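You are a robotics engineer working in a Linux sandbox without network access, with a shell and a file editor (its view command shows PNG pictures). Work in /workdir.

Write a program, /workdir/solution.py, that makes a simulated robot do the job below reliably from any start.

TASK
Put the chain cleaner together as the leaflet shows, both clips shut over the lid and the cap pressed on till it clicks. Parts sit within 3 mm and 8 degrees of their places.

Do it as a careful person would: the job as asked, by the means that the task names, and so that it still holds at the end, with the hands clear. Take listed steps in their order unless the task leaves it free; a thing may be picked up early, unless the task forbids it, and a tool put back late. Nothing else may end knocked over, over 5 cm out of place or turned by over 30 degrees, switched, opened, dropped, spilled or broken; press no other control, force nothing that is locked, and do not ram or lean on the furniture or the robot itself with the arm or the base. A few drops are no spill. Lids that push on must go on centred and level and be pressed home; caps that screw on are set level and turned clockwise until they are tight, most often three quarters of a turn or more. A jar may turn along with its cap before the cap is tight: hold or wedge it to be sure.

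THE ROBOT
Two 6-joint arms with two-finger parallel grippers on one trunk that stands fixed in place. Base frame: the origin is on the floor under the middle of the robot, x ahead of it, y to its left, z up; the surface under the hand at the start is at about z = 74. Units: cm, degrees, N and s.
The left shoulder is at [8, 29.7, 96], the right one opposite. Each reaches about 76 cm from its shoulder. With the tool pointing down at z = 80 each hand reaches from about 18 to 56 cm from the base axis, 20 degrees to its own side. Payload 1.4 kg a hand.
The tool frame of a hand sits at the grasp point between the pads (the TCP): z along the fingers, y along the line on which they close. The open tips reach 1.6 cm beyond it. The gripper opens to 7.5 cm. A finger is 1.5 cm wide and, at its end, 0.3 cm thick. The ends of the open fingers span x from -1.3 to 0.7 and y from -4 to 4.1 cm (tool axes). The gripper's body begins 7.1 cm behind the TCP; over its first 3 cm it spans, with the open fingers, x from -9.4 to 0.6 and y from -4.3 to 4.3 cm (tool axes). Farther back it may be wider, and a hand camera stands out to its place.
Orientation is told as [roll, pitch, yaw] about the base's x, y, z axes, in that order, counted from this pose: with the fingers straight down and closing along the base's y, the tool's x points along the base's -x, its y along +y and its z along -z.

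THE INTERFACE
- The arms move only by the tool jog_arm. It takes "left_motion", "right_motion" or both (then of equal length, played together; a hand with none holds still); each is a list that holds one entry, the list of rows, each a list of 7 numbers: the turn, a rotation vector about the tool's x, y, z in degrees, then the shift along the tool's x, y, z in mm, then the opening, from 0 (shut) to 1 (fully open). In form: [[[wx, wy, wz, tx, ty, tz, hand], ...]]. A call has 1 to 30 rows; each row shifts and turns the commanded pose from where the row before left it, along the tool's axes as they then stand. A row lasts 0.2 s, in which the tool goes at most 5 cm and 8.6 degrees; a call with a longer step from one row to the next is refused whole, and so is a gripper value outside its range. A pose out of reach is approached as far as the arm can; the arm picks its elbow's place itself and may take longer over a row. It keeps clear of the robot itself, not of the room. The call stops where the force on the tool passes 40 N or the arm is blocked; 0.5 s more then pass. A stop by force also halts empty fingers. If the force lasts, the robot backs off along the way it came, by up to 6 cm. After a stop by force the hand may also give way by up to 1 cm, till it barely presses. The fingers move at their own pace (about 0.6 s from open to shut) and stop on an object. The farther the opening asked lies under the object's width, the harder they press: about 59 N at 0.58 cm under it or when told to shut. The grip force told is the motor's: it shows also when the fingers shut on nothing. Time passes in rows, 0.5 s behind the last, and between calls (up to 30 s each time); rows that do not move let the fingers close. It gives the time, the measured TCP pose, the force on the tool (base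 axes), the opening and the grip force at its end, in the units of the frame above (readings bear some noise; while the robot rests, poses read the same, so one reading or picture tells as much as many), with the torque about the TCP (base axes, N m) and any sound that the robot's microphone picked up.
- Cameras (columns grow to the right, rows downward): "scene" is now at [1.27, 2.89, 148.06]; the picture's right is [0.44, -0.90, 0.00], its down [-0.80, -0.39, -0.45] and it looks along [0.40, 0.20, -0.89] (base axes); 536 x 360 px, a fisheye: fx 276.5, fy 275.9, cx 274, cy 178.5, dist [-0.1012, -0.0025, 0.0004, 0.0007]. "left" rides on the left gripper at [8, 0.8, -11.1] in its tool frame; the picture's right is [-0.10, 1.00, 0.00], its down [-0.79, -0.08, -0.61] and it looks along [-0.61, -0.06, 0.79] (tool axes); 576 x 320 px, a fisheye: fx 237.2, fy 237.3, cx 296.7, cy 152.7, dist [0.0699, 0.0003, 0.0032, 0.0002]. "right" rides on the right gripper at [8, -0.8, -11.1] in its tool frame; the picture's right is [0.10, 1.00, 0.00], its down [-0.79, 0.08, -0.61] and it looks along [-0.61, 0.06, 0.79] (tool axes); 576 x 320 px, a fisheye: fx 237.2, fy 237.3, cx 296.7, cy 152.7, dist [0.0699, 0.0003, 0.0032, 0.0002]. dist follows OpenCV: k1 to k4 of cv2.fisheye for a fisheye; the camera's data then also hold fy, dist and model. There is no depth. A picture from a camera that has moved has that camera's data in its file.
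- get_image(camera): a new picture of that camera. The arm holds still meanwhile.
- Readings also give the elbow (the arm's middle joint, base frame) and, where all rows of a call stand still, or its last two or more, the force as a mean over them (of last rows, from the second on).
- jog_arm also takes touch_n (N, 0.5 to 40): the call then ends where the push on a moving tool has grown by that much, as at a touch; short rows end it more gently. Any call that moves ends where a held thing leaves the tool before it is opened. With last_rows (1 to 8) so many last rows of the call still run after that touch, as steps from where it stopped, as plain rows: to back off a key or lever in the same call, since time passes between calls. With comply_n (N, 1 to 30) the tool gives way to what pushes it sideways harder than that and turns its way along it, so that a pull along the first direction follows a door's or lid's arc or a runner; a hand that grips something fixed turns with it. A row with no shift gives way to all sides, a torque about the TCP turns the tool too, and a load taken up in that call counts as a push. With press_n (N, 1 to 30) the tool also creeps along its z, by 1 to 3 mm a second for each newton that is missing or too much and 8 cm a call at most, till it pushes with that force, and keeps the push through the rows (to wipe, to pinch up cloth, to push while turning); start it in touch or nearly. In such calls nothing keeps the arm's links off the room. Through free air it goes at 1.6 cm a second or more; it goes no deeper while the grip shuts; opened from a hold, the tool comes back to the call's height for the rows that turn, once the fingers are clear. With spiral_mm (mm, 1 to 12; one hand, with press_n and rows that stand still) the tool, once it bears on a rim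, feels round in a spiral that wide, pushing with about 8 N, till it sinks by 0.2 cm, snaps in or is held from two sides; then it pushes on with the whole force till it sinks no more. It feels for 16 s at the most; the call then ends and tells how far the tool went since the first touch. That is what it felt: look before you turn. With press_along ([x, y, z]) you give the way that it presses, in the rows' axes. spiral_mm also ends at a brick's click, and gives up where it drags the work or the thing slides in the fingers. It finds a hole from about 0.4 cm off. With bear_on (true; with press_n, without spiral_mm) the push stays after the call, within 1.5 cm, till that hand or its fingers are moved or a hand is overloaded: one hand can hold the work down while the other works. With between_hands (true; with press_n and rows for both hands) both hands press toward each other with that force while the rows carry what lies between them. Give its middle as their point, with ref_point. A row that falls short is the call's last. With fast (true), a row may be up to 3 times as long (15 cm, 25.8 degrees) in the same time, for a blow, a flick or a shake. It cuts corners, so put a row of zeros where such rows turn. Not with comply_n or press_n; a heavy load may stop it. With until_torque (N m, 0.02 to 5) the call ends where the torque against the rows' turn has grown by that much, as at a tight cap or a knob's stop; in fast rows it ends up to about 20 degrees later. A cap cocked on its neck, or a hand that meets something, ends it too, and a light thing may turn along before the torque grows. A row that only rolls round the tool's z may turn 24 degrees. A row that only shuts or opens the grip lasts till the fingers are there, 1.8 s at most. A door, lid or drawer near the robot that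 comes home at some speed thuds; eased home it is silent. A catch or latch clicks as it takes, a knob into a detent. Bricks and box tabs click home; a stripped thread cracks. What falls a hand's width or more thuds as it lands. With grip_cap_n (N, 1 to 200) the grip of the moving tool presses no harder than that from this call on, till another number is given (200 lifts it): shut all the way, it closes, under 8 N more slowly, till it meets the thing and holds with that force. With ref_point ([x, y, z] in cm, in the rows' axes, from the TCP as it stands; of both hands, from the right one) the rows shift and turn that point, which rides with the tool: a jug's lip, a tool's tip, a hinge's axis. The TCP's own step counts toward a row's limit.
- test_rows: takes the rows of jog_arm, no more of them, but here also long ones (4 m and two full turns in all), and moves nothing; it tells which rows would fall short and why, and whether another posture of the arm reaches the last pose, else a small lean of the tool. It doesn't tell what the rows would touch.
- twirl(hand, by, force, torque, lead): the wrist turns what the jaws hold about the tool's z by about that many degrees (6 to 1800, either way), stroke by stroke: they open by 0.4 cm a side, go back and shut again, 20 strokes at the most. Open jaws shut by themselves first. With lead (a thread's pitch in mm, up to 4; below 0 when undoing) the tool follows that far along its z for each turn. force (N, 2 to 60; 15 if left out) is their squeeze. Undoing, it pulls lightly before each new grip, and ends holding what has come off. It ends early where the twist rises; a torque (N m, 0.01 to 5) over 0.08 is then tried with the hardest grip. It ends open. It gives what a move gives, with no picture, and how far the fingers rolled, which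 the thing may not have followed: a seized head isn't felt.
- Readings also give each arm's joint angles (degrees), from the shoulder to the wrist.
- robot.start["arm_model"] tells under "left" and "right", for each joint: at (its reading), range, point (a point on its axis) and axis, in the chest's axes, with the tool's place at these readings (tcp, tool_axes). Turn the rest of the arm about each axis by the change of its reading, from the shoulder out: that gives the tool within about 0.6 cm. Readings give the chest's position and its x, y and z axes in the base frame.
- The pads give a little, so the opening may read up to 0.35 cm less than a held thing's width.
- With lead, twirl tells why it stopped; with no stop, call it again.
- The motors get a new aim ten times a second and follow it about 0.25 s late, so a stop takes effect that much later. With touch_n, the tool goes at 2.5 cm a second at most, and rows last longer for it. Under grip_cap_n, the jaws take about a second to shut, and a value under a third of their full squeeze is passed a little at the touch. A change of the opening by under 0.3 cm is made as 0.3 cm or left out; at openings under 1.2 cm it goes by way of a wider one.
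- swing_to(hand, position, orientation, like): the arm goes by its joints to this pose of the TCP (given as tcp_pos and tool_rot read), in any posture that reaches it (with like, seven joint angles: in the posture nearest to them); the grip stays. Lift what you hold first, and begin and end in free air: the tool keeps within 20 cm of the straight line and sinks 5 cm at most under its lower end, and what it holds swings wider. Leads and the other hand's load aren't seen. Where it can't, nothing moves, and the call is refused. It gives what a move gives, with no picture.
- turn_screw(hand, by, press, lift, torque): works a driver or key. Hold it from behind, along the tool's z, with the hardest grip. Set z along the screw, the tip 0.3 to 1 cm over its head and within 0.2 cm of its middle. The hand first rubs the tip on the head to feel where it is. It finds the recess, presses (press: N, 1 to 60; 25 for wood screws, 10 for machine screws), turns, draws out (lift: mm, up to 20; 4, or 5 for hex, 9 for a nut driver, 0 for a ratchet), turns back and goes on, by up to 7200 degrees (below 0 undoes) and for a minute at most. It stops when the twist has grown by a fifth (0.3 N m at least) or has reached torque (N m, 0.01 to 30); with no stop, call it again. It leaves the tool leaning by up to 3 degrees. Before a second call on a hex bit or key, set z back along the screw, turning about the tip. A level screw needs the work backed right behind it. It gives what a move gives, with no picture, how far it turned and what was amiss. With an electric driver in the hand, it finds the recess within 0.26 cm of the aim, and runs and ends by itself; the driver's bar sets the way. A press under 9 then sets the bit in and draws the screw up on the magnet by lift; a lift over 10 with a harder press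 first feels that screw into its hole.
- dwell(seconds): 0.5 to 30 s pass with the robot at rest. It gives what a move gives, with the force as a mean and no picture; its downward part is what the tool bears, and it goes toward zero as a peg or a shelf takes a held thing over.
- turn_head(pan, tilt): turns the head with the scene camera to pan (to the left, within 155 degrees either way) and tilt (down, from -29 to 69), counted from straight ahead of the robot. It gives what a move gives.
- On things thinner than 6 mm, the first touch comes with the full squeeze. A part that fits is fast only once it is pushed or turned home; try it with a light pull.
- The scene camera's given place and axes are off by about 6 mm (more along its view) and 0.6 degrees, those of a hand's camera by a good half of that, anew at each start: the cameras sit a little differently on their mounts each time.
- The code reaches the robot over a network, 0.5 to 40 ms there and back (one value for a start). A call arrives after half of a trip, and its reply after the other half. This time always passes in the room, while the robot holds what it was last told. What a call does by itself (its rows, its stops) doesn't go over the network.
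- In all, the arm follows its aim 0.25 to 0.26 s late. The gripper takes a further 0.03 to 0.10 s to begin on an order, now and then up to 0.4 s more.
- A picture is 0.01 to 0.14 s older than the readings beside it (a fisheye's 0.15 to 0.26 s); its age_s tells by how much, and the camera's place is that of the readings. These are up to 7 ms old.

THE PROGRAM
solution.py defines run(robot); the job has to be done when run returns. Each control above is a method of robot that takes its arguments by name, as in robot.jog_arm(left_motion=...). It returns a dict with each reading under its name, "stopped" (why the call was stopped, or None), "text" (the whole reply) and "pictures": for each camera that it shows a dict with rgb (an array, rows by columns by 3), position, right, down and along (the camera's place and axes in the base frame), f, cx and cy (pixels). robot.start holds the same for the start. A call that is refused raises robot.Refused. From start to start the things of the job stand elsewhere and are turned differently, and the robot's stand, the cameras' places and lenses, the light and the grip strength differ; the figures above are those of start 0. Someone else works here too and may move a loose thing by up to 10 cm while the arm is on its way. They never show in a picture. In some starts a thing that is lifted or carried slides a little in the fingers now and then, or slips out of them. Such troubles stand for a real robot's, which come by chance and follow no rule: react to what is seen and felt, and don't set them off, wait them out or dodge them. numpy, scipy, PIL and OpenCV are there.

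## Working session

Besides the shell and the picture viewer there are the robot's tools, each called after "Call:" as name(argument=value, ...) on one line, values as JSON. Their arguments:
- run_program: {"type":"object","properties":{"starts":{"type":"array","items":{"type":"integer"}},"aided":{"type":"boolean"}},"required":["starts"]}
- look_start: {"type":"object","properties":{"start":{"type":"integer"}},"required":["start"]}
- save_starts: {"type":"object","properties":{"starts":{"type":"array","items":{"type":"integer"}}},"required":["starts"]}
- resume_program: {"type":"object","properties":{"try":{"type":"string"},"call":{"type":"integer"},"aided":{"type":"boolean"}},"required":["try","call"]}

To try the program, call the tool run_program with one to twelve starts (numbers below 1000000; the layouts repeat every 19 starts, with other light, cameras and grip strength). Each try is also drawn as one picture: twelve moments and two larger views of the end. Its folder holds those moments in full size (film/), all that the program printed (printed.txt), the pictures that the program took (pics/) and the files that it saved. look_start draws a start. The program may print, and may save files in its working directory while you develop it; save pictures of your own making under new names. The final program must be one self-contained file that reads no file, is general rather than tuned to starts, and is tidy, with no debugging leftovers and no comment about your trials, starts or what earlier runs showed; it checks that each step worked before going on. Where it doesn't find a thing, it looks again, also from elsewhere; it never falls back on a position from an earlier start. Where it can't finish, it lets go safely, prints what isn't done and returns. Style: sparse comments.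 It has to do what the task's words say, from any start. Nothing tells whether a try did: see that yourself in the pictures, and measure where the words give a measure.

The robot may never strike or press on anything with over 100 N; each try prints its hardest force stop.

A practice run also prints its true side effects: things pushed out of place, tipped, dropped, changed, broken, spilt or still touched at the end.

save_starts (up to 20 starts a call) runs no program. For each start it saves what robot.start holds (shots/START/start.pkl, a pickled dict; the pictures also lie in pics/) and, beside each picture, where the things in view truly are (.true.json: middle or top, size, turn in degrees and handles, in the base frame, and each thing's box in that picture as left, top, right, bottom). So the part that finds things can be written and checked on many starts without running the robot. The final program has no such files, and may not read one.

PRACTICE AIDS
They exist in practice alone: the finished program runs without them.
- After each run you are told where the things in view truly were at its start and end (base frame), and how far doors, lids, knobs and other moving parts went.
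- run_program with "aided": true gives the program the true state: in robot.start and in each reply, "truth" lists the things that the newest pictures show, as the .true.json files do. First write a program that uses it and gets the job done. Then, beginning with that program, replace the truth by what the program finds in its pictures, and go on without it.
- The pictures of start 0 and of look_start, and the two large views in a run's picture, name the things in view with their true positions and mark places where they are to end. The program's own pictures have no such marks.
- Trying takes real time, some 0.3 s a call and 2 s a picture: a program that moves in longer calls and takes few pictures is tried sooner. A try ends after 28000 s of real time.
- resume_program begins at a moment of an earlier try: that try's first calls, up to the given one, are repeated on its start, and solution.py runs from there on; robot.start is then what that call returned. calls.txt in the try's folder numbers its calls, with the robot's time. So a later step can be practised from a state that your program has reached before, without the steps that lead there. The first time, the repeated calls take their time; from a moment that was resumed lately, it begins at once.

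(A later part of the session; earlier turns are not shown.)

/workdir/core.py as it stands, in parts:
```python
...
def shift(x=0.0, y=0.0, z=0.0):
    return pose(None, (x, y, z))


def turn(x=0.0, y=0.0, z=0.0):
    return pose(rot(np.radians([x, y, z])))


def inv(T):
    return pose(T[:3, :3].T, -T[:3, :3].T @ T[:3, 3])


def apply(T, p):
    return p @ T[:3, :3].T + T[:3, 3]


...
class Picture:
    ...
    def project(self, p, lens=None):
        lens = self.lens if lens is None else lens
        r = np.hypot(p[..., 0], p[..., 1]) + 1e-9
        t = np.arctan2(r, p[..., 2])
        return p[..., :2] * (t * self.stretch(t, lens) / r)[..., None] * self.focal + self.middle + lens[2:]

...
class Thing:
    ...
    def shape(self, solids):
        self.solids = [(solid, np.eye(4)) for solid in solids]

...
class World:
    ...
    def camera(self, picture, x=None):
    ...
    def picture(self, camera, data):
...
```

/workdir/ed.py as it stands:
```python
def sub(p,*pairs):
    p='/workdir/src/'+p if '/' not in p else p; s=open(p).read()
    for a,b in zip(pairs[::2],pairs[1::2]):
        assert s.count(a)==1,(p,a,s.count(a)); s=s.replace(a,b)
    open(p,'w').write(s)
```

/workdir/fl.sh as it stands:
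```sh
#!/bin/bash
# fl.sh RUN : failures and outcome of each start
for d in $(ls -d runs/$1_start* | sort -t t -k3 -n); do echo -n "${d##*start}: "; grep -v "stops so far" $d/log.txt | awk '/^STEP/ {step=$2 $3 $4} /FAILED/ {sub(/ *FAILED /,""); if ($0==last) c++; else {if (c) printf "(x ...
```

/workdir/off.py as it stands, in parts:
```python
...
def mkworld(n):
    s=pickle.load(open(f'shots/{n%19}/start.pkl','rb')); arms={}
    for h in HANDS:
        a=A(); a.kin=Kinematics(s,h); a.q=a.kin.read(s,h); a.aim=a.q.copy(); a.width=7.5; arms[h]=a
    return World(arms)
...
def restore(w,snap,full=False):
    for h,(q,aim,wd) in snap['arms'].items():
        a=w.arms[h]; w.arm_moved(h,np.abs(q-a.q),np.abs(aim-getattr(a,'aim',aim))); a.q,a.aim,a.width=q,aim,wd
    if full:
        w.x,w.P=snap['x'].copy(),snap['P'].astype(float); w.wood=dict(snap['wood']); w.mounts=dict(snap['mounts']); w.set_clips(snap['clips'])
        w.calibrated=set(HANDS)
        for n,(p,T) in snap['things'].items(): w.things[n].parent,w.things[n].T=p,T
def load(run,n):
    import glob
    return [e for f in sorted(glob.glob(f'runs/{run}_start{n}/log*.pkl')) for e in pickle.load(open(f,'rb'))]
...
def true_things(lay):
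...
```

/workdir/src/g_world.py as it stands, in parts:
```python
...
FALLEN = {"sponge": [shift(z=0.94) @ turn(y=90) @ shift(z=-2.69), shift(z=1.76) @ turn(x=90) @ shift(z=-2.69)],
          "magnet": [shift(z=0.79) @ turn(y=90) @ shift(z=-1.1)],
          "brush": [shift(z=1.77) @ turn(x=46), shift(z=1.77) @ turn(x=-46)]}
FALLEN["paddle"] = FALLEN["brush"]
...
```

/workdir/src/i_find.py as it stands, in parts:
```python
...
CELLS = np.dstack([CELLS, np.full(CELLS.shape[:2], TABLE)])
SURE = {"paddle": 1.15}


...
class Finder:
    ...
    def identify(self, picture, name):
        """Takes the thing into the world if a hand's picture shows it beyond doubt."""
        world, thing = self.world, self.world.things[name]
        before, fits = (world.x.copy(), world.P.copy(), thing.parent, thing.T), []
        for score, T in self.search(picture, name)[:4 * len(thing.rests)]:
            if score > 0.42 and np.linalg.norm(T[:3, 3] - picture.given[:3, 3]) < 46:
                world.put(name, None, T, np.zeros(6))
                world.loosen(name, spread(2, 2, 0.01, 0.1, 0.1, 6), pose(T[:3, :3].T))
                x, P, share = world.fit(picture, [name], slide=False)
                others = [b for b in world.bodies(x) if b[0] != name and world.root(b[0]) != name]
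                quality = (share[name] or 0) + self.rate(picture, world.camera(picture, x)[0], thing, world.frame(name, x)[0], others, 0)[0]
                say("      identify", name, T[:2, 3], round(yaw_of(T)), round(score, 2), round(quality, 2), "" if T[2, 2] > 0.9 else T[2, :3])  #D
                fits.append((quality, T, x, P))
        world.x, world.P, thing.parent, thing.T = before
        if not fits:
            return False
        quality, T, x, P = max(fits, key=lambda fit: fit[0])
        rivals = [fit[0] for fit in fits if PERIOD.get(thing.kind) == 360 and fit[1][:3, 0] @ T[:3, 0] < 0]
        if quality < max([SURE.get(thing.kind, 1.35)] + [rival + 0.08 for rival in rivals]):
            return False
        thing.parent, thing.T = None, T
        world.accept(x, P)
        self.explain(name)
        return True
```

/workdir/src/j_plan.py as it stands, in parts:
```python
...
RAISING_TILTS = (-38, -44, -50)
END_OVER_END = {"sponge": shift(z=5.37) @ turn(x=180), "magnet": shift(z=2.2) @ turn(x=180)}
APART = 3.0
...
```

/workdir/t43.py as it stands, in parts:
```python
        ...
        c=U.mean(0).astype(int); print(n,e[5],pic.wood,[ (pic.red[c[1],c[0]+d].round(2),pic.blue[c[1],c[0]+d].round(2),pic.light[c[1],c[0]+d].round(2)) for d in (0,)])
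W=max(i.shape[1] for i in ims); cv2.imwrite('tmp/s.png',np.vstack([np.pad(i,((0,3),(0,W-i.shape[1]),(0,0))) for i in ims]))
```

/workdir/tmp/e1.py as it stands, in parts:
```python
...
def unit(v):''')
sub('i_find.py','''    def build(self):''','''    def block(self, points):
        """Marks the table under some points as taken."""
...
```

```bash
cd /workdir && for n in 1 17; do echo == $n; grep -v "stops so far\|checkpoint\|view \|route\|calib\|^      \[" runs/036_start$n/log.txt | awk '/identify/ {if (NF>=8 && ($(NF) ~ /]$/)) {if ($0 ~ / 1\.[1-9]/) print} ; next} {print}' | cut -c1-100 | sed 's/  */ /g' | tr '\n' '|' | cut -c1-3500; echo; done
```

```text
== 1
STEP prepare () 0| MOVED paddle 0.35 |STEP topple (<<run_path>.Job object at 0x7f8fea0a63c0>, 'sponge') 0| move sponge left 9.6 [31.5 -1.5] -60| took sponge width 2.64 7.9| set down 0.19 0.8| took sponge width 2.23 10.5| LOST sponge|TOPPLED sponge|STEP back (<<run_path>.Job object at 0x7f8fea0a63c0>, 'sponge') 0| identify sponge [31.4 -1.8] 130 0.95 1.91 [-1. 0. 0.]| move sponge right 1.5 [31.5 1. ] -60| took sponge width 2.36 8.5| set down 0.19 0.4| took sponge width 2.39 7.6|GOT sponge| MOVED sponge 0.77 | set down -0.18 0.3|STEP topple (<<run_path>.Job object at 0x7f8fea0a63c0>, 'brush 1') 0| took brush 1 width 1.95 17.9| LOST brush 1|TOPPLED brush 1|STEP back (<<run_path>.Job object at 0x7f8fea0a63c0>, 'brush 1') 0| FAILED the brush 1 was not found|STEP back (<<run_path>.Job object at 0x7f8fea0a63c0>, 'brush 1') 1| identify brush 1 [39.8 -3.7] -15 0.69 1.13 [ 0. -0.7 0.7]| FAILED the brush 1 was not found|GAVE UP brush 1 the brush 1 was not found|STEP topple (<<run_path>.Job object at 0x7f8fea0a63c0>, 'paddle') 0| FAILED the paddle has moved|STEP topple (<<run_path>.Job object at 0x7f8fea0a63c0>, 'paddle')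 1| took paddle width 1.95 18.3| LOST paddle|TOPPLED paddle|STEP back (<<run_path>.Job object at 0x7f8fea0a63c0>, 'paddle') 0| MOVED paddle 0.31 | took paddle width 1.95 18.3|GOT paddle| set down -0.01 0.6|STEP topple (<<run_path>.Job object at 0x7f8fea0a63c0>, 'magnet') 0| took magnet width 1.46 42.9| FAILED the left hand cannot reach there| set down 0.13 0.2|STEP topple (<<run_path>.Job object at 0x7f8fea0a63c0>, 'magnet') 1| took magnet width 1.46 43.5| FAILED the left hand cannot reach there| set down 0.06 0.3|STEP topple (<<run_path>.Job object at 0x7f8fea0a63c0>, 'magnet') 2| took magnet width 1.46 43.8| FAILED the left hand cannot reach there| set down 0.07 0.2|STEP topple (<<run_path>.Job object at 0x7f8fea0a63c0>, 'magnet') 3| took magnet width 1.46 43.6| FAILED the left hand cannot reach there|GAVE UP magnet the left hand cannot reach there| set down 0.05 0.2|ALL DONE|cpu 196 wall 755 calls 539|

== 17
STEP prepare () 0|STEP topple (<<run_path>.Job object at 0x7faaab4b23c0>, 'sponge') 0| move sponge left 1.8 [36.5 51. ] 0| took sponge width 1.22 10.2| set down 0.22 0.5| took sponge width 2.18 10.1| MOVED sponge 0.82 | LOST sponge|TOPPLED sponge|STEP back (<<run_path>.Job object at 0x7faaab4b23c0>, 'sponge') 0| identify sponge [41.9 41. ] 105 0.6 1.2 [-1. 0. 0.]| identify sponge [37.7 42.8] 23 0.6 1.46 [-1. 0. 0.]| move sponge left 3.7 [34. 51.] 120| took sponge width 2.18 10.8| MOVED sponge 0.7 | set down 0.27 0.8| took sponge width 2.31 7.9| MOVED sponge 0.61 |GOT sponge| set down -0.19 0.1|STEP topple (<<run_path>.Job object at 0x7faaab4b23c0>, 'brush 1') 0| LOST paddle| took brush 1 width 1.93 18.1| LOST brush 1|TOPPLED brush 1|STEP back (<<run_path>.Job object at 0x7faaab4b23c0>, 'brush 1') 0| identify brush 1 [35.9 38.5] 58 0.87 1.64 [ 0. -0.7 0.7]| identify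 paddle [51.5 22.4] 142 0.75 1.16 [ 0. -0.7 0.7]| identify paddle [51.4 22.5] 140 0.7 1.18 [0. 0.7 0.7]| move brush 1 left 2.9 [34. 51.] 180| LOST brush 1| FAILED the brush 1 is not where it was|STEP back (<<run_path>.Job object at 0x7faaab4b23c0>, 'brush 1') 1| [168] jog_arm None heard: thud| FAILED the brush 1 was not found|GAVE UP brush 1 the brush 1 was not found|STEP topple (<<run_path>.Job object at 0x7faaab4b23c0>, 'paddle') 0| FAILED the paddle has moved|STEP topple (<<run_path>.Job object at 0x7faaab4b23c0>, 'paddle') 1| MOVED paddle 0.53 | took paddle width 0.0 13.0| FAILED the paddle is not in the fingers|STEP topple (<<run_path>.Job object at 0x7faaab4b23c0>, 'paddle') 2| took paddle width 1.93 20.7| LOST paddle|TOPPLED paddle|STEP back (<<run_path>.Job object at 0x7faaab4b23c0>, 'paddle') 0| identify paddle [38.9 37. ] 128 0.73 1.12 [ 0. -0.7 0.7]| identify paddle [42.9 58.9] 148 0.64 1.14 [0. 0.7 0.7]| MOVED paddle 0.24 | took paddle width 1.93 20.6|GOT paddle| set down -0.09 0.2|STEP topple (<<run_path>.Job object at 0x7faaab4b23c0>, 'magnet') 0| took magnet width 1.47 40.3| LOST magnet|TOPPLED magnet|STEP back (<<run_path>.Job object at 0x7faaab4b23c0>, 'magnet') 0| MOVED paddle 0.45 | identify magnet [ 33.6 -11.3] 168 0.45 1.19 [-1. 0. 0.]| identify magnet [ 45.3 -22.4] 112 0.54 1.14 [-1. 0. 0.]| identify magnet [ 49.1 -19.1] 118 0.47 1.25 [-1. 0. 0.]| identify magnet [33.3 49.9] 100 0.71 1.16 [-1. 0. 0.]| identify magnet [31.7 49.4] 35 0.55 1.13 [-1. 0. 0.]| identify magnet [ 44.4 -12. ] 175 0.45 1.14 [-1. 0. 0.]| MOVED paddle 0.33 | identify magnet [45.8 33.9] 90 0.6 1.15 [-1. 0. 0.]| move magnet left 1.7 [46.5 28.5] 90| took magnet width 0.0 42.9| FAILED the magnet is not in the fingers|STEP back (<<run_path>.Job object at 0x7faaab4b23c0>, 'magnet') 1|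 move magnet left 1.7 [46.5 28.5] 90| LOST magnet| FAILED the magnet is not where it was|GAVE UP magnet the magnet is not where it was|ALL DONE|cpu 297 wall 923 calls 579|
```

```bash
cd /workdir && export OMP_NUM_THREADS=1 OPENBLAS_NUM_THREADS=1 && cat > t46.py <<'E'
from off import *
ims=[]
for n,key,lo,hi in ((17,'magnet',430,600),(1,'brush',150,330)):
  w=mkworld(n); o=[]
  for e in load('036',n):
    if e[0]=='pic' and lo<e[5]<hi:
        tr=true_things(e[4]); c=[t for k,t in tr.items() if k.startswith(key) and (t[2]>10 or key=='magnet' or t[0][1]<15)]
        if not c: continue
        t=c[0]; o.append(f'{e[5]}{e[1][0]}:{t[0]}y{t[1]:.0f}t{t[2]}')
        if e[1]=='scene': continue
        restore(w,e[6] if len(e)>6 else e[3],True); pic=w.picture(e[1],e[2]); cam=w.camera(pic)[0]
        if np.linalg.norm(cam[:3,3]-t[0])>32: continue
        u=pic.project(apply(inv(cam),t[0])).astype(int); im=np.pad((255*(e[2]['rgb'][...,::-1]/255.)**0.7).astype(np.uint8),((40,40),(40,40),(0,0)))[max(0,u[1]+8):u[1]+72,max(0,u[0]+8):u[0]+72]
        if im.shape[:2]==(64,64): im=cv2.resize(im,None,fx=3,fy=3,interpolation=cv2.INTER_CUBIC); cv2.putText(im,str(e[5]),(2,12),0,.45,(0,0,255),1); ims.append(im)
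  print(n,*o[::max(1,len(o)//10)])
ims=ims[:14]
while len(ims)%7: ims.append(ims[0]*0)
cv2.imwrite('tmp/s.png',np.vstack([np.hstack(ims[i:i+7]) for i in range(0,len(ims),7)]))
E
python3 t46.py; grep "identify magnet" runs/036_start17/log.txt | awk '$NF>1.3' | head
```

```text
17 432r:[32.1 50.8 74.8]y130t90 444r:[32.1 50.8 74.8]y130t90 475r:[32.1 50.8 74.8]y130t90 485r:[32.1 50.8 74.8]y130t90 500s:[32.1 50.8 74.8]y130t90 514r:[32.1 50.8 74.8]y130t90 521r:[32.1 50.8 74.8]y130t90 536s:[32.1 50.8 74.8]y130t90 547r:[32.1 50.8 74.8]y130t90 559l:[32.1 50.8 74.8]y130t90 569l:[32.1 50.8 74.8]y130t90
1
      identify magnet [50.5  2.5] 0 0.92 1.68 
      identify magnet [31.2 51. ] 0 0.74 1.32 
      identify magnet [45.9 35.8] 0 0.74 1.42 
```

View /workdir/tmp/s.png

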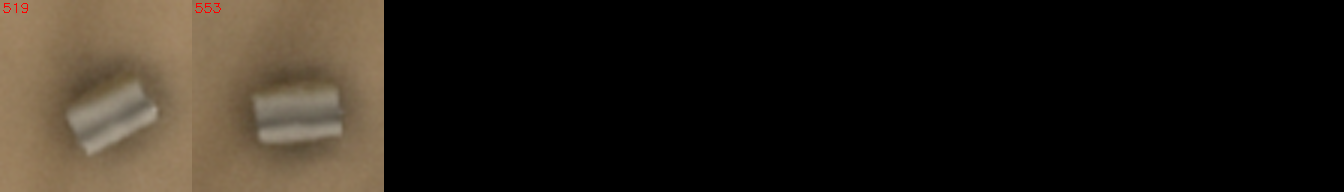

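```bash
cd /workdir && python3 - <<'E'
from ed import sub
sub('g_world.py','''          "magnet": [shift(z=0.79) @ turn(y=90) @ shift(z=-1.1)],
''','')
sub('j_plan.py','''END_OVER_END = {"sponge": shift(z=5.37) @ turn(x=180), "magnet": shift(z=2.2) @ turn(x=180)}''','''END_OVER_END = {"sponge": shift(z=5.37) @ turn(x=180)}''')
sub('i_find.py','''        if quality < max([SURE.get(thing.kind, 1.35)] + [rival + 0.08 for rival in rivals]):''','''        if quality < max([1.15 if name == "paddle" and T[2, 2] > 0.9 else 1.35] + [rival + 0.08 for rival in rivals]):''','''SURE = {"paddle": 1.15}
''','')
E
./build.sh
```

```text
(no output)
```

Call:
run_program(starts=[20,23,26,33,34,35,36,37,24,27,28,29], aided=true)

```text
start 20: the program ran to its end; ended at 1103 s after 667 calls; force stops 0; side effects: none; picture: runs/037_start20/film.png
truly, at the start (base frame, cm): blue cleaner tub middle [41.3, 4.5, 76.4], turned -72.0 degrees; round magnet middle [47.4, 11.3, 75.1], turned -45.0 degrees; yellow sponge middle [76.6, 20.2, 76.7], turned 49.0 degrees; brush wheel middle [38.9, 41.4, 75.6], turned 32.0 degrees; paddle wheel middle [47.9, 18.5, 75.6], turned 114.0 degrees; brush wheel middle [40.5, 27.7, 75.6], turned -17.0 degrees; clear cleaner lid middle [60.0, 9.4, 75.8], turned -47.0 degrees; black handle middle [22.6, 26.9, 75.1], turned 180.0 degrees; orange filler cap middle [46.8, -8.4, 74.6], turned -160.0 degrees; front orange clip middle [38.8, 2.8, 77.6], turned to 80.0 degrees (shut 0.0, open 80.0); back orange clip middle [46.4, 5.2, 77.6], turned to 80.0 degrees (shut 0.0, open 80.0); scrap tray middle [25.7, 41.0, 75.1], turned -45.0 degrees; twenty-one tooth sprocket middle [55.5, -21.7, 77.7], turned -62.0 degrees; new seal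 middle [17.1, 44.7, 74.5], turned -45.0 degrees; sixteen tooth sprocket middle [63.3, -13.6, 77.7], turned -74.0 degrees; leaflet middle [61.1, 41.4, 87.3], turned -42.0 degrees
truly, at the end (base frame, cm): blue cleaner tub middle [34.9, 18.2, 76.4], turned -22.0 degrees; round magnet middle [39.2, 14.1, 75.5], turned -67.0 degrees; yellow sponge middle [40.9, 17.0, 77.1], turned -22.0 degrees; brush wheel middle [30.7, 21.1, 78.1], turned -23.0 degrees; paddle wheel middle [34.2, 19.6, 78.1], turned 158.0 degrees; brush wheel middle [37.9, 18.2, 78.1], turned -22.0 degrees; clear cleaner lid middle [35.3, 19.2, 80.0], turned -22.0 degrees; black handle middle [28.8, 14.6, 75.3], turned -22.0 degrees; orange filler cap middle [35.3, 19.2, 81.8], turned -137.0 degrees; scrap tray middle [25.7, 41.0, 75.1], turned -45.0 degrees; worn seal middle [22.8, 50.3, 74.5], turned -45.0 degrees; leaflet middle [29.7, 72.9, 87.3], turned -45.0 degrees; back orange clip middle [37.1, 21.4, 78.7], turned to 0.0 degrees (shut 0.0, open 80.0); front orange clip middle [35.1, 16.4, 78.7], turned to 0.0 degrees (shut 0.0, open 80.0)
truly, parts that move: front orange clip turns from 0 (shut) to 80 (open) degrees: 80 at the start, -0 to 80.9 on the way, 0 at the end; back orange clip turns from 0 (shut) to 80 (open) degrees: 80 at the start, -0 to 80.8 on the way, 0 at the end

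start 23: the program ran to its end; ended at 1132 s after 651 calls; force stops 0; side effects: none; picture: runs/037_start23/film.png
truly, at the start (base frame, cm): blue cleaner tub middle [55.2, 32.0, 76.4], turned -112.0 degrees; round magnet middle [43.4, 17.2, 75.1], turned -96.0 degrees; yellow sponge middle [38.6, 14.2, 76.7], turned 91.0 degrees; brush wheel middle [71.9, 46.9, 75.6], turned 99.0 degrees; paddle wheel middle [51.4, 11.8, 75.6], turned -33.0 degrees; brush wheel middle [37.2, 39.5, 75.6], turned 131.0 degrees; clear cleaner lid middle [60.8, 10.0, 75.8], turned 80.0 degrees; black handle middle [41.0, 32.0, 75.1], turned 94.0 degrees; orange filler cap middle [62.7, -5.1, 74.6], turned 130.0 degrees; twenty-one tooth sprocket middle [28.9, -9.6, 77.7], turned -107.0 degrees; sixteen tooth sprocket middle [40.1, -9.4, 77.7], turned -119.0 degrees; nineteen tooth sprocket middle [28.5, -21.0, 77.7], turned -104.0 degrees; fifteen tooth sprocket middle [39.1, -19.4, 77.7], turned -83.0 degrees; thirteen tooth sprocket middle [49.5, -10.2, 77.7], turned -112.0 degrees; sprocket board middle [38.7, -20.0, 76.0], turned -90.0 degrees; twelve tooth sprocket middle [48.7, -19.8, 77.7], turned -121.0 degrees
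truly, at the end (base frame, cm): blue cleaner tub middle [38.9, 22.4, 76.4], turned -12.0 degrees; round magnet middle [43.8, 19.1, 75.5], turned 176.0 degrees; yellow sponge middle [45.0, 22.2, 77.1], turned 168.0 degrees; brush wheel middle [41.9, 22.9, 78.1], turned -12.0 degrees; paddle wheel middle [38.1, 23.7, 78.1], turned -12.0 degrees; brush wheel middle [34.3, 24.6, 78.1], turned 168.0 degrees; clear cleaner lid middle [39.2, 23.5, 80.1], turned 168.0 degrees; black handle middle [33.6, 17.9, 75.3], turned -12.0 degrees; orange filler cap middle [39.2, 23.5, 81.8], turned -165.0 degrees; blue spacer middle [27.3, -40.7, 77.1], turned -90.0 degrees; blue spacer middle [33.7, -40.7, 77.1], turned -90.0 degrees; seventeen tooth sprocket middle [28.3, -31.2, 77.7], turned -68.0 degrees; spacer board middle [33.7, -47.0, 75.7], turned -90.0 degrees; blue spacer middle [40.1, -40.7, 77.1], turned -90.0 degrees; fourteen tooth sprocket middle [38.5, -29.6, 77.7], turned -74.0 degrees; nineteen tooth sprocket middle [28.5, -21.0, 77.7], turned -104.0 degrees
truly, parts that move: front orange clip turns from 0 (shut) to 80 (open) degrees: 80 at the start, -0 to 80.9 on the way, 0 at the end; back orange clip turns from 0 (shut) to 80 (open) degrees: 80 at the start, -0 to 80.7 on the way, 0 at the end

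start 26: the program ran to its end; ended at 567 s after 270 calls; force stops 0; side effects: cc tub is still touched; picture: runs/037_start26/film.png
truly, at the start (base frame, cm): blue cleaner tub middle [45.2, 4.7, 76.4], turned 102.0 degrees; round magnet middle [39.9, 15.4, 75.1], turned -165.0 degrees; yellow sponge middle [41.0, -8.0, 76.7], turned 75.0 degrees; brush wheel middle [26.4, 12.1, 75.6], turned -150.0 degrees; paddle wheel middle [37.5, 42.9, 75.6], turned 81.0 degrees; brush wheel middle [34.9, 20.1, 75.6], turned -96.0 degrees; clear cleaner lid middle [59.2, 10.5, 75.8], turned -21.0 degrees; black handle middle [43.4, 26.1, 75.1], turned 96.0 degrees; orange filler cap middle [67.7, 3.4, 74.6], turned -136.0 degrees; back orange clip middle [40.0, 4.5, 77.6], turned to 80.0 degrees (shut 0.0, open 80.0); scrap tray middle [25.7, 41.0, 75.1], turned -45.0 degrees; front orange clip middle [47.8, 6.1, 77.6], turned to 80.0 degrees (shut 0.0, open 80.0); new seal middle [17.1, 44.7, 74.5], turned -45.0 degrees; worn seal middle [22.8, 50.4, 74.5], turned -45.0 degrees; twenty-one tooth sprocket middle [55.5, -21.7, 77.7], turned -62.0 degrees; leaflet middle [68.3, 32.2, 87.3], turned -37.0 degrees
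truly, at the end (base frame, cm): blue cleaner tub middle [36.1, 25.5, 80.3], turned -113.0 degrees; round magnet middle [39.9, 15.4, 75.1], turned -165.0 degrees; yellow sponge middle [41.0, -8.0, 76.7], turned 75.0 degrees; brush wheel middle [26.4, 12.1, 75.6], turned -150.0 degrees; paddle wheel middle [37.5, 42.9, 75.6], turned 81.0 degrees; brush wheel middle [32.7, 7.5, 75.7], turned 2.0 degrees; clear cleaner lid middle [59.2, 10.5, 75.8], turned -21.0 degrees; black handle middle [43.7, 25.3, 75.1], turned 101.0 degrees; orange filler cap middle [67.7, 3.4, 74.6], turned -136.0 degrees; front orange clip middle [33.4, 26.6, 81.7], turned to 81.5 degrees (shut 0.0, open 80.0); scrap tray middle [25.7, 41.0, 75.1], turned -45.0 degrees; new seal middle [17.1, 44.7, 74.5], turned -45.0 degrees; worn seal middle [22.8, 50.4, 74.5], turned -45.0 degrees; leaflet middle [68.3, 32.2, 87.3], turned -37.0 degrees
truly, parts that move: back orange clip turns from 0 (shut) to 80 (open) degrees: 80 at the start, 80 to 81.6 on the way, 81.6 at the end; front orange clip turns from 0 (shut) to 80 (open) degrees: 80 at the start, 80 to 81.5 on the way, 81.5 at the end

start 33: the program ran to its end; ended at 1005 s after 609 calls; force stops 0; side effects: none; picture: runs/037_start33/film.png
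truly, at the start (base frame, cm): blue cleaner tub middle [44.8, 26.8, 76.4], turned -179.0 degrees; round magnet middle [48.1, 13.3, 75.1], turned 70.0 degrees; yellow sponge middle [30.2, 20.7, 76.7], turned 32.0 degrees; brush wheel middle [35.1, 37.1, 75.6], turned 31.0 degrees; paddle wheel middle [52.4, 38.8, 75.6], turned 22.0 degrees; brush wheel middle [32.9, 49.8, 75.6], turned -43.0 degrees; clear cleaner lid middle [59.0, 8.3, 75.8], turned 72.0 degrees; black handle middle [55.1, 47.5, 75.1], turned -35.0 degrees; orange filler cap middle [45.0, 38.5, 74.6], turned -167.0 degrees; twenty-one tooth sprocket middle [23.9, -4.6, 77.7], turned -107.0 degrees; sixteen tooth sprocket middle [35.1, -4.4, 77.7], turned -119.0 degrees; front orange clip middle [43.8, 29.6, 77.6], turned to 80.0 degrees (shut 0.0, open 80.0); fifteen tooth sprocket middle [34.1, -14.4, 77.7], turned -83.0 degrees; nineteen tooth sprocket middle [23.5, -16.0, 77.7], turned -104.0 degrees; thirteen tooth sprocket middle [44.5, -5.2, 77.7], turned -112.0 degrees; sprocket board middle [33.7, -15.0, 76.0], turned -90.0 degrees
truly, at the end (base frame, cm): blue cleaner tub middle [41.1, 24.7, 76.4], turned -6.0 degrees; round magnet middle [46.3, 21.9, 75.5], turned 47.0 degrees; yellow sponge middle [47.4, 25.2, 77.1], turned -6.0 degrees; brush wheel middle [44.0, 25.5, 78.1], turned -6.0 degrees; paddle wheel middle [40.1, 25.9, 78.1], turned -6.0 degrees; brush wheel middle [36.3, 26.3, 78.1], turned -6.0 degrees; clear cleaner lid middle [41.2, 25.8, 80.0], turned 174.0 degrees; black handle middle [36.3, 19.6, 75.3], turned -6.0 degrees; orange filler cap middle [41.2, 25.8, 81.8], turned 172.0 degrees; blue spacer middle [22.3, -35.7, 77.1], turned -90.0 degrees; blue spacer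 middle [28.7, -35.7, 77.1], turned -90.0 degrees; spacer board middle [28.7, -42.0, 75.7], turned -90.0 degrees; blue spacer middle [35.1, -35.7, 77.1], turned -90.0 degrees; seventeen tooth sprocket middle [23.3, -26.2, 77.7], turned -68.0 degrees; fourteen tooth sprocket middle [33.5, -24.6, 77.7], turned -74.0 degrees; back orange clip middle [42.4, 28.4, 78.7], turned to 0.0 degrees (shut 0.0, open 80.0)
truly, parts that move: front orange clip turns from 0 (shut) to 80 (open) degrees: 80 at the start, -0 to 81.3 on the way, 0 at the end; back orange clip turns from 0 (shut) to 80 (open) degrees: 80 at the start, 0 to 80.9 on the way, 0 at the end

start 34: the program ran to its end; ended at 991 s after 579 calls; force stops 0; side effects: none; picture: runs/037_start34/film.png
truly, at the start (base frame, cm): blue cleaner tub middle [51.5, 7.7, 76.4], turned -18.0 degrees; round magnet middle [47.2, -9.9, 75.1], turned 123.0 degrees; yellow sponge middle [69.1, 13.1, 76.7], turned -115.0 degrees; brush wheel middle [69.6, 21.9, 75.6], turned 151.0 degrees; paddle wheel middle [49.6, -3.4, 75.6], turned -68.0 degrees; brush wheel middle [57.0, 27.7, 75.6], turned -49.0 degrees; clear cleaner lid middle [67.9, -9.3, 75.8], turned -78.0 degrees; black handle middle [43.2, 32.3, 75.1], turned 11.0 degrees; twenty-one tooth sprocket middle [33.9, -24.6, 77.7], turned -107.0 degrees; sixteen tooth sprocket middle [45.1, -24.4, 77.7], turned -119.0 degrees; nineteen tooth sprocket middle [33.5, -36.0, 77.7], turned -104.0 degrees; front orange clip middle [51.4, 4.7, 77.6], turned to 80.0 degrees (shut 0.0, open 80.0); fifteen tooth sprocket middle [44.1, -34.4, 77.7], turned -83.0 degrees; thirteen tooth sprocket middle [54.5, -25.2, 77.7], turned -112.0 degrees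; sprocket board middle [43.7, -35.0, 76.0], turned -90.0 degrees; new seal middle [53.7, 49.5, 74.5], turned -90.0 degrees
truly, at the end (base frame, cm): blue cleaner tub middle [36.1, 17.5, 76.4], turned -22.0 degrees; round magnet middle [40.4, 13.4, 75.5], turned 53.0 degrees; yellow sponge middle [42.2, 16.4, 77.1], turned -22.0 degrees; brush wheel middle [31.9, 20.5, 78.1], turned 157.0 degrees; paddle wheel middle [35.5, 19.0, 78.1], turned -22.0 degrees; brush wheel middle [39.1, 17.6, 78.1], turned -22.0 degrees; clear cleaner lid middle [36.6, 18.6, 80.0], turned -22.0 degrees; black handle middle [30.1, 14.0, 75.3], turned -22.0 degrees; orange filler cap middle [36.6, 18.6, 81.8], turned 150.0 degrees; seventeen tooth sprocket middle [33.3, -46.2, 77.7], turned -68.0 degrees; nineteen tooth sprocket middle [33.5, -36.0, 77.7], turned -104.0 degrees; blue spacer middle [32.3, -55.7, 77.1], turned -90.0 degrees; blue spacer middle [38.7, -55.7, 77.1], turned -90.0 degrees; fourteen tooth sprocket middle [43.5, -44.6, 77.7], turned -74.0 degrees; twenty-one tooth sprocket middle [33.9, -24.6, 77.7], turned -107.0 degrees; fifteen tooth sprocket middle [44.1, -34.4, 77.7], turned -83.0 degrees
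truly, parts that move: front orange clip turns from 0 (shut) to 80 (open) degrees: 80 at the start, -0 to 80.8 on the way, 0 at the end; back orange clip turns from 0 (shut) to 80 (open) degrees: 80 at the start, 0 to 80.7 on the way, 0 at the end

start 35: the program ran to its end; ended at 132 s after 67 calls; force stops 0; side effects: cc magnet is still touched; picture: runs/037_start35/film.png
truly, at the start (base frame, cm): blue cleaner tub middle [42.1, 6.2, 76.4], turned -102.0 degrees; round magnet middle [32.7, 23.8, 75.1], turned -80.0 degrees; yellow sponge middle [57.6, -8.2, 76.7], turned 118.0 degrees; brush wheel middle [45.6, 24.0, 75.6], turned -51.0 degrees; paddle wheel middle [57.8, 25.4, 75.6], turned -37.0 degrees; brush wheel middle [55.8, 4.0, 75.6], turned -48.0 degrees; clear cleaner lid middle [71.1, 8.8, 75.8], turned 129.0 degrees; black handle middle [36.9, 32.6, 75.1], turned 1.0 degrees; orange filler cap middle [50.4, 17.1, 74.6], turned 80.0 degrees; front orange clip middle [39.1, 5.9, 77.6], turned to 80.0 degrees (shut 0.0, open 80.0); back orange clip middle [46.9, 4.3, 77.6], turned to 80.0 degrees (shut 0.0, open 80.0); scrap tray middle [25.7, 41.0, 75.1], turned -45.0 degrees; new seal middle [17.1, 44.7, 74.5], turned -45.0 degrees; worn seal middle [22.8, 50.3, 74.5], turned -45.0 degrees; twenty-one tooth sprocket middle [55.5, -21.7, 77.7], turned -62.0 degrees; leaflet middle [67.6, 38.7, 87.3], turned -37.0 degrees
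truly, at the end (base frame, cm): blue cleaner tub middle [32.0, 4.2, 76.4], turned -35.0 degrees; round magnet middle [32.8, 23.7, 78.2], turned -80.0 degrees; yellow sponge middle [57.6, -8.2, 76.7], turned 118.0 degrees; brush wheel middle [55.8, 4.0, 75.6], turned -48.0 degrees; clear cleaner lid middle [71.1, 8.8, 75.8], turned 129.0 degrees; black handle middle [36.9, 32.6, 75.1], turned 1.0 degrees; back orange clip middle [35.7, 7.9, 77.6], turned to 80.2 degrees (shut 0.0, open 80.0); scrap tray middle [25.7, 41.0, 75.1], turned -45.0 degrees; front orange clip middle [31.1, 1.4, 77.6], turned to 80.2 degrees (shut 0.0, open 80.0); leaflet middle [67.6, 38.7, 87.3], turned -37.0 degrees
truly, parts that move: front orange clip turns from 0 (shut) to 80 (open) degrees: 80 at the start, 80 to 80.2 on the way, 80.2 at the end; back orange clip turns from 0 (shut) to 80 (open) degrees: 80 at the start, 80 to 80.2 on the way, 80.2 at the end

start 36: the program ran to its end; ended at 1059 s after 647 calls; force stops 0; side effects: none; picture: runs/037_start36/film.png
truly, at the start (base frame, cm): blue cleaner tub middle [41.2, 14.1, 76.4], turned 7.0 degrees; round magnet middle [49.7, 2.4, 75.1], turned 75.0 degrees; yellow sponge middle [56.7, -11.2, 76.7], turned 18.0 degrees; brush wheel middle [40.9, 25.7, 75.6], turned 146.0 degrees; paddle wheel middle [52.0, 22.3, 75.6], turned -4.0 degrees; brush wheel middle [48.4, 36.3, 75.6], turned -94.0 degrees; clear cleaner lid middle [33.2, 1.4, 75.8], turned 12.0 degrees; black handle middle [27.3, 34.6, 75.1], turned 19.0 degrees; orange filler cap middle [57.8, 16.2, 74.6], turned -121.0 degrees; back orange clip middle [41.5, 19.2, 77.6], turned to 80.0 degrees (shut 0.0, open 80.0); twenty-one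 tooth sprocket middle [23.9, -14.6, 77.7], turned -107.0 degrees; sixteen tooth sprocket middle [35.1, -14.4, 77.7], turned -119.0 degrees; front orange clip middle [42.4, 11.3, 77.6], turned to 80.0 degrees (shut 0.0, open 80.0); fifteen tooth sprocket middle [34.1, -24.4, 77.7], turned -83.0 degrees; thirteen tooth sprocket middle [44.5, -15.2, 77.7], turned -112.0 degrees; nineteen tooth sprocket middle [23.5, -26.0, 77.7], turned -104.0 degrees
truly, at the end (base frame, cm): blue cleaner tub middle [35.4, 17.9, 76.4], turned -24.0 degrees; round magnet middle [39.6, 13.7, 75.5], turned -91.0 degrees; yellow sponge middle [41.6, 16.5, 77.1], turned -24.0 degrees; brush wheel middle [31.3, 20.9, 78.1], turned 156.0 degrees; paddle wheel middle [34.9, 19.4, 78.1], turned -24.0 degrees; brush wheel middle [38.5, 17.8, 78.1], turned 156.0 degrees; clear cleaner lid middle [35.9, 18.9, 80.0], turned -23.0 degrees; black handle middle [29.3, 14.5, 75.3], turned -24.0 degrees; orange filler cap middle [35.9, 18.9, 81.8], turned -100.0 degrees; blue spacer middle [22.3, -45.7, 77.1], turned -90.0 degrees; seventeen tooth sprocket middle [23.3, -36.2, 77.7], turned -68.0 degrees; blue spacer middle [28.7, -45.7, 77.1], turned -90.0 degrees; blue spacer middle [35.1, -45.7, 77.1], turned -90.0 degrees; spacer board middle [28.7, -52.0, 75.7], turned -90.0 degrees; fourteen tooth sprocket middle [33.5, -34.6, 77.7], turned -74.0 degrees; nineteen tooth sprocket middle [23.5, -26.0, 77.7], turned -104.0 degrees
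truly, parts that move: back orange clip turns from 0 (shut) to 80 (open) degrees: 80 at the start, -0 to 81 on the way, 0 at the end; front orange clip turns from 0 (shut) to 80 (open) degrees: 80 at the start, -0 to 81.1 on the way, 0 at the end

start 37: the program ran to its end; ended at 3406 s after 1809 calls; force stops 0; side effects: none; picture: runs/037_start37/film.png
truly, at the start (base frame, cm): blue cleaner tub middle [43.2, 18.4, 76.4], turned -160.0 degrees; round magnet middle [48.6, 4.7, 75.1], turned -113.0 degrees; yellow sponge middle [65.0, 24.3, 76.7], turned 115.0 degrees; brush wheel middle [61.1, 42.9, 75.6], turned 20.0 degrees; paddle wheel middle [59.2, 26.8, 75.6], turned 13.0 degrees; brush wheel middle [36.4, 43.0, 75.6], turned -60.0 degrees; clear cleaner lid middle [60.3, 1.8, 75.8], turned -72.0 degrees; black handle middle [51.0, 31.9, 75.1], turned -64.0 degrees; orange filler cap middle [55.2, 19.7, 74.6], turned -163.0 degrees; twenty-one tooth sprocket middle [28.9, -9.6, 77.7], turned -107.0 degrees; sixteen tooth sprocket middle [40.1, -9.4, 77.7], turned -119.0 degrees; nineteen tooth sprocket middle [28.5, -21.0, 77.7], turned -104.0 degrees; front orange clip middle [41.4, 20.9, 77.6], turned to 80.0 degrees (shut 0.0, open 80.0); fifteen tooth sprocket middle [39.1, -19.4, 77.7], turned -83.0 degrees; sprocket board middle [38.7, -20.0, 76.0], turned -90.0 degrees; back orange clip middle [44.1, 13.4, 77.6], turned to 80.0 degrees (shut 0.0, open 80.0)
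truly, at the end (base frame, cm): blue cleaner tub middle [34.4, 18.1, 76.4], turned -21.0 degrees; yellow sponge middle [40.5, 16.9, 77.1], turned 159.0 degrees; brush wheel middle [30.1, 21.1, 78.1], turned -21.0 degrees; paddle wheel middle [33.7, 19.6, 78.1], turned 68.0 degrees; brush wheel middle [37.4, 18.2, 78.1], turned 159.0 degrees; clear cleaner lid middle [34.3, 5.9, 75.9], turned -40.0 degrees; black handle middle [28.4, 14.5, 75.3], turned -21.0 degrees; orange filler cap middle [55.2, 19.7, 74.6], turned -163.0 degrees; blue spacer middle [27.3, -40.7, 77.1], turned -90.0 degrees; blue spacer middle [33.7, -40.7, 77.1], turned -90.0 degrees; seventeen tooth sprocket middle [28.3, -31.2, 77.7], turned -68.0 degrees; spacer board middle [33.7, -47.0, 75.7], turned -90.0 degrees; blue spacer middle [40.1, -40.7, 77.1], turned -90.0 degrees; fourteen tooth sprocket middle [38.5, -29.6, 77.7], turned -74.0 degrees; nineteen tooth sprocket middle [28.5, -21.0, 77.7], turned -104.0 degrees; fifteen tooth sprocket middle [39.1, -19.4, 77.7], turned -83.0 degrees
truly, parts that move: front orange clip turns from 0 (shut) to 80 (open) degrees: 80 at the start, 80 to 95 on the way, 95 at the end; back orange clip turns from 0 (shut) to 80 (open) degrees: 80 at the start, 80 to 80.5 on the way, 80.5 at the end

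start 24: the program ran to its end; ended at 990 s after 586 calls; force stops 0; side effects: none; picture: runs/037_start24/film.png
truly, at the start (base frame, cm): blue cleaner tub middle [53.1, 7.5, 76.4], turned 166.0 degrees; round magnet middle [58.9, -11.3, 75.1], turned -148.0 degrees; yellow sponge middle [55.9, -2.5, 76.7], turned 148.0 degrees; brush wheel middle [45.5, -2.9, 75.6], turned -119.0 degrees; paddle wheel middle [39.8, 3.9, 75.6], turned -178.0 degrees; brush wheel middle [39.0, 20.8, 75.6], turned 177.0 degrees; clear cleaner lid middle [31.1, -9.4, 75.8], turned 53.0 degrees; black handle middle [48.8, 22.4, 75.1], turned -30.0 degrees; orange filler cap middle [40.9, 12.6, 74.6], turned -45.0 degrees; sixteen tooth sprocket middle [35.1, -24.4, 77.7], turned -119.0 degrees; twenty-one tooth sprocket middle [23.9, -24.6, 77.7], turned -107.0 degrees; thirteen tooth sprocket middle [44.5, -25.2, 77.7], turned -112.0 degrees; fifteen tooth sprocket middle [34.1, -34.4, 77.7], turned -83.0 degrees; back orange clip middle [51.0, 2.7, 77.6], turned to 80.0 degrees (shut 0.0, open 80.0); nineteen tooth sprocket middle [23.5, -36.0, 77.7], turned -104.0 degrees; sprocket board middle [33.7, -35.0, 76.0], turned -90.0 degrees
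truly, at the end (base frame, cm): blue cleaner tub middle [35.7, 24.4, 76.4], turned -10.0 degrees; round magnet middle [40.8, 21.3, 75.5], turned 128.0 degrees; yellow sponge middle [42.0, 24.5, 77.1], turned 171.0 degrees; brush wheel middle [38.7, 25.0, 78.1], turned 170.0 degrees; paddle wheel middle [34.8, 25.7, 78.1], turned 170.0 degrees; brush wheel middle [31.0, 26.3, 78.1], turned 171.0 degrees; clear cleaner lid middle [35.9, 25.5, 80.1], turned 170.0 degrees; black handle middle [30.6, 19.6, 75.3], turned -10.0 degrees; orange filler cap middle [35.9, 25.5, 81.8], turned -23.0 degrees; seventeen tooth sprocket middle [23.3, -46.2, 77.7], turned -68.0 degrees; nineteen tooth sprocket middle [23.5, -36.0, 77.7], turned -104.0 degrees; blue spacer middle [22.3, -55.7, 77.1], turned -90.0 degrees; fourteen tooth sprocket middle [33.5, -44.6, 77.7], turned -74.0 degrees; blue spacer middle [28.7, -55.7, 77.1], turned -90.0 degrees; fifteen tooth sprocket middle [34.1, -34.4, 77.7], turned -83.0 degrees; blue spacer middle [35.1, -55.7, 77.1], turned -90.0 degrees
truly, parts that move: back orange clip turns from 0 (shut) to 80 (open) degrees: 80 at the start, -0 to 80.8 on the way, 0 at the end; front orange clip turns from 0 (shut) to 80 (open) degrees: 80 at the start, -0 to 80.9 on the way, 0 at the end

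start 27: the program ran to its end; ended at 1012 s after 591 calls; force stops 0; side effects: none; picture: runs/037_start27/film.png
truly, at the start (base frame, cm): blue cleaner tub middle [43.7, 22.6, 76.4], turned 37.0 degrees; round magnet middle [48.9, 37.8, 75.1], turned 29.0 degrees; yellow sponge middle [31.4, 20.9, 76.7], turned -167.0 degrees; brush wheel middle [36.6, 42.3, 75.6], turned -109.0 degrees; paddle wheel middle [60.0, 34.0, 75.6], turned 136.0 degrees; brush wheel middle [61.9, 23.0, 75.6], turned 24.0 degrees; clear cleaner lid middle [54.5, 5.5, 75.8], turned 83.0 degrees; black handle middle [58.2, 16.9, 75.1], turned -93.0 degrees; orange filler cap middle [63.6, 8.7, 74.6], turned -144.0 degrees; twenty-one tooth sprocket middle [28.9, -9.6, 77.7], turned -107.0 degrees; back orange clip middle [41.3, 27.2, 77.6], turned to 80.0 degrees (shut 0.0, open 80.0); sixteen tooth sprocket middle [40.1, -9.4, 77.7], turned -119.0 degrees; nineteen tooth sprocket middle [28.5, -21.0, 77.7], turned -104.0 degrees; front orange clip middle [46.1, 20.8, 77.6], turned to 80.0 degrees (shut 0.0, open 80.0); fifteen tooth sprocket middle [39.1, -19.4, 77.7], turned -83.0 degrees; thirteen tooth sprocket middle [49.5, -10.2, 77.7], turned -112.0 degrees
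truly, at the end (base frame, cm): blue cleaner tub middle [33.9, 17.8, 76.4], turned -23.0 degrees; round magnet middle [38.1, 13.7, 75.5], turned -38.0 degrees; yellow sponge middle [40.0, 16.4, 77.1], turned 157.0 degrees; brush wheel middle [29.8, 20.8, 78.1], turned 157.0 degrees; paddle wheel middle [33.3, 19.3, 78.1], turned 158.0 degrees; brush wheel middle [36.9, 17.7, 78.1], turned -23.0 degrees; clear cleaner lid middle [34.3, 18.9, 80.0], turned 157.0 degrees; black handle middle [27.8, 14.3, 75.3], turned -23.0 degrees; orange filler cap middle [34.3, 18.9, 81.8], turned -166.0 degrees; blue spacer middle [27.3, -40.7, 77.1], turned -90.0 degrees; blue spacer middle [33.7, -40.7, 77.1], turned -90.0 degrees; seventeen tooth sprocket middle [28.3, -31.2, 77.7], turned -68.0 degrees; spacer board middle [33.7, -47.0, 75.7], turned -90.0 degrees; blue spacer middle [40.1, -40.7, 77.1], turned -90.0 degrees; fourteen tooth sprocket middle [38.5, -29.6, 77.7], turned -74.0 degrees; nineteen tooth sprocket middle [28.5, -21.0, 77.7], turned -104.0 degrees
truly, parts that move: back orange clip turns from 0 (shut) to 80 (open) degrees: 80 at the start, -0 to 80.6 on the way, 0.1 at the end; front orange clip turns from 0 (shut) to 80 (open) degrees: 80 at the start, -0 to 80.7 on the way, 0 at the end

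start 28: the program ran to its end; ended at 1531 s after 904 calls; force stops 0; side effects: none; picture: runs/037_start28/film.png
truly, at the start (base frame, cm): blue cleaner tub middle [49.6, 12.7, 76.4], turned 2.0 degrees; round magnet middle [57.0, -6.3, 75.1], turned -21.0 degrees; yellow sponge middle [39.0, 22.1, 76.7], turned -114.0 degrees; brush wheel middle [69.7, 25.5, 75.6], turned -2.0 degrees; paddle wheel middle [49.0, -9.7, 75.6], turned 146.0 degrees; brush wheel middle [65.7, 12.4, 75.6], turned 68.0 degrees; clear cleaner lid middle [68.9, -2.9, 75.8], turned -94.0 degrees; black handle middle [49.6, 29.9, 75.1], turned -98.0 degrees; orange filler cap middle [60.7, -18.0, 74.6], turned -96.0 degrees; back orange clip middle [50.3, 17.8, 77.6], turned to 80.0 degrees (shut 0.0, open 80.0); twenty-one tooth sprocket middle [33.9, -24.6, 77.7], turned -107.0 degrees; front orange clip middle [50.5, 9.8, 77.6], turned to 80.0 degrees (shut 0.0, open 80.0); sixteen tooth sprocket middle [45.1, -24.4, 77.7], turned -119.0 degrees; nineteen tooth sprocket middle [33.5, -36.0, 77.7], turned -104.0 degrees; fifteen tooth sprocket middle [44.1, -34.4, 77.7], turned -83.0 degrees; thirteen tooth sprocket middle [54.5, -25.2, 77.7], turned -112.0 degrees
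truly, at the end (base frame, cm): blue cleaner tub middle [36.7, 10.2, 76.4], turned -32.0 degrees; round magnet middle [40.2, 5.5, 75.5], turned -69.0 degrees; yellow sponge middle [42.5, 7.9, 77.1], turned 148.0 degrees; brush wheel middle [39.6, 9.7, 78.1], turned -32.0 degrees; paddle wheel middle [36.4, 11.7, 78.1], turned 148.0 degrees; brush wheel middle [33.0, 13.7, 78.1], turned 148.0 degrees; clear cleaner lid middle [37.3, 11.2, 80.0], turned -32.0 degrees; black handle middle [30.2, 7.6, 75.3], turned -32.0 degrees; orange filler cap middle [37.3, 11.2, 81.8], turned -40.0 degrees; seventeen tooth sprocket middle [33.3, -46.2, 77.7], turned -68.0 degrees; nineteen tooth sprocket middle [33.5, -36.0, 77.7], turned -104.0 degrees; blue spacer middle [32.3, -55.7, 77.1], turned -90.0 degrees; blue spacer middle [38.7, -55.7, 77.1], turned -90.0 degrees; fourteen tooth sprocket middle [43.5, -44.6, 77.7], turned -74.0 degrees; twenty-one tooth sprocket middle [33.9, -24.6, 77.7], turned -107.0 degrees; fifteen tooth sprocket middle [44.1, -34.4, 77.7], turned -83.0 degrees
truly, parts that move: back orange clip turns from 0 (shut) to 80 (open) degrees: 80 at the start, -0 to 82.8 on the way, 0 at the end; front orange clip turns from 0 (shut) to 80 (open) degrees: 80 at the start, -0 to 81.5 on the way, 0 at the end

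start 29: the program ran to its end; ended at 1733 s after 987 calls; force stops 0; side effects: none; picture: runs/037_start29/film.png
truly, at the start (base frame, cm): blue cleaner tub middle [52.5, 25.9, 76.4], turned 153.0 degrees; round magnet middle [49.9, 13.2, 75.1], turned 53.0 degrees; yellow sponge middle [41.6, -4.2, 76.7], turned 53.0 degrees; brush wheel middle [44.6, 10.3, 75.6], turned 7.0 degrees; paddle wheel middle [27.8, 7.8, 75.6], turned -83.0 degrees; brush wheel middle [60.3, 4.8, 75.6], turned -97.0 degrees; clear cleaner lid middle [70.2, 8.2, 75.8], turned -41.0 degrees; black handle middle [37.9, 30.2, 75.1], turned 153.0 degrees; orange filler cap middle [46.9, -13.3, 74.6], turned -49.0 degrees; back orange clip middle [49.4, 21.8, 77.6], turned to 80.0 degrees (shut 0.0, open 80.0); front orange clip middle [53.0, 28.9, 77.6], turned to 80.0 degrees (shut 0.0, open 80.0); scrap tray middle [25.7, 41.0, 75.1], turned -45.0 degrees; twenty-one tooth sprocket middle [55.5, -21.7, 77.7], turned -62.0 degrees; sixteen tooth sprocket middle [63.3, -13.6, 77.7], turned -74.0 degrees; new seal middle [17.1, 44.7, 74.5], turned -45.0 degrees; worn seal middle [22.8, 50.3, 74.5], turned -45.0 degrees
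truly, at the end (base frame, cm): blue cleaner tub middle [35.0, 18.0, 76.4], turned -20.0 degrees; round magnet middle [39.4, 14.0, 75.5], turned -104.0 degrees; yellow sponge middle [41.1, 16.8, 77.1], turned -20.0 degrees; brush wheel middle [38.0, 18.0, 78.1], turned -20.0 degrees; paddle wheel middle [34.3, 19.4, 78.1], turned -20.0 degrees; brush wheel middle [30.7, 20.7, 78.1], turned -20.0 degrees; clear cleaner lid middle [35.4, 19.0, 80.0], turned -20.0 degrees; black handle middle [29.1, 14.2, 75.3], turned -20.0 degrees; orange filler cap middle [35.4, 19.0, 81.8], turned 8.0 degrees; worn seal middle [22.8, 50.3, 74.5], turned -45.0 degrees; scrap tray middle [25.7, 41.0, 75.1], turned -45.0 degrees; leaflet middle [29.7, 72.9, 87.3], turned -45.0 degrees; back orange clip middle [37.1, 21.3, 78.7], turned to 0.0 degrees (shut 0.0, open 80.0); front orange clip middle [35.2, 16.2, 78.7], turned to 0.0 degrees (shut 0.0, open 80.0)
truly, parts that move: back orange clip turns from 0 (shut) to 80 (open) degrees: 80 at the start, -0 to 82.2 on the way, 0 at the end; front orange clip turns from 0 (shut) to 80 (open) degrees: 80 at the start, -0 to 81.5 on the way, 0 at the end
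```

```bash
cd /workdir; ./fl.sh 037 | cut -c1-520; grep -v "stops so far" runs/037_start35/log.txt | tail -22 | cut -c1-160
```

```text
20:  | ALL DONE | cpu 137 wall 1228 calls 667
23:  | ALL DONE | cpu 136 wall 1216 calls 644
24: ; brush 1 has moved | ALL DONE | cpu 123 wall 1119 calls 586
26: ; something lies under tub(x12) | cpu 98 wall 739 calls 270
27: ; lid is not in fingers | ALL DONE | cpu 124 wall 1122 calls 584
28: ; magnet does not sit right; magnet is not in fingers(x4) ; magnet jams; right hand cannot reach there | ALL DONE | cpu 193 wall 1585 calls 904
29: ; something lies under tub; handle is out of reach; left arm stopped: out of reach(x2) ; right arm stopped: out of reach | ALL DONE | cpu 239 wall 1716 calls 987
33:  | ALL DONE | cpu 126 wall 1152 calls 609
34:  | ALL DONE | cpu 113 wall 1087 calls 579
35:  | ValueError: matmul: Input operand 1 does not have enough dim | cpu 26 wall 186 calls 67
36:  | ALL DONE | cpu 125 wall 1188 calls 647
37: ; left arm stopped: stopped in row 15 (left hand): held thing left tool; commanded pose is now measured one; lid is out of reach; lid was not found(x2) ; lid is not where it was; lid is out of reach; lid was not found(x3) | NOT DONE ['lid', 'back clip', 'front clip', 'cap'] lid w | cpu 572 wall 2543 calls 1627
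    return step(*arguments)
  File "solution.py", line 2049, in fit
    self.insert(name)
    ~~~~~~~~~~~^^^^^^
  File "solution.py", line 1985, in insert
    self.travel("left", shift(z=2.5) @ self.holding(name, *seat.above[0]))
                                       ~~~~~~~~~~~~^^^^^^^^^^^^^^^^^^^^^^
  File "solution.py", line 1821, in holding
    return self.mouth(name) @ shift(x, y, z) @ lean @ inv(self.things[name].T @ SEATS[name].tip)
           ~~~~~~~~~~^^^^^^
  File "solution.py", line 1855, in mouth
    return self.world.pose(seat.base) @ shift(z=seat.entry) @ seat.place @ seat.tip
           ~~~~~~~~~~~~~~~^^^^^^^^^^^
  File "solution.py", line 540, in pose
    return self.frame(name)[0]
           ~~~~~~~~~~^^^^^^
  File "solution.py", line 526, in frame
    T = T @ thing.T @ twist(x[self.slot[name]])
        ~~^~~~~~~~~
ValueError: matmul: Input operand 1 does not have enough dimensions (has 0, gufunc core with signature (n?,k),(k,m?)->(n?,m?) requires 1)

cpu 26 wall 186 calls 67
```

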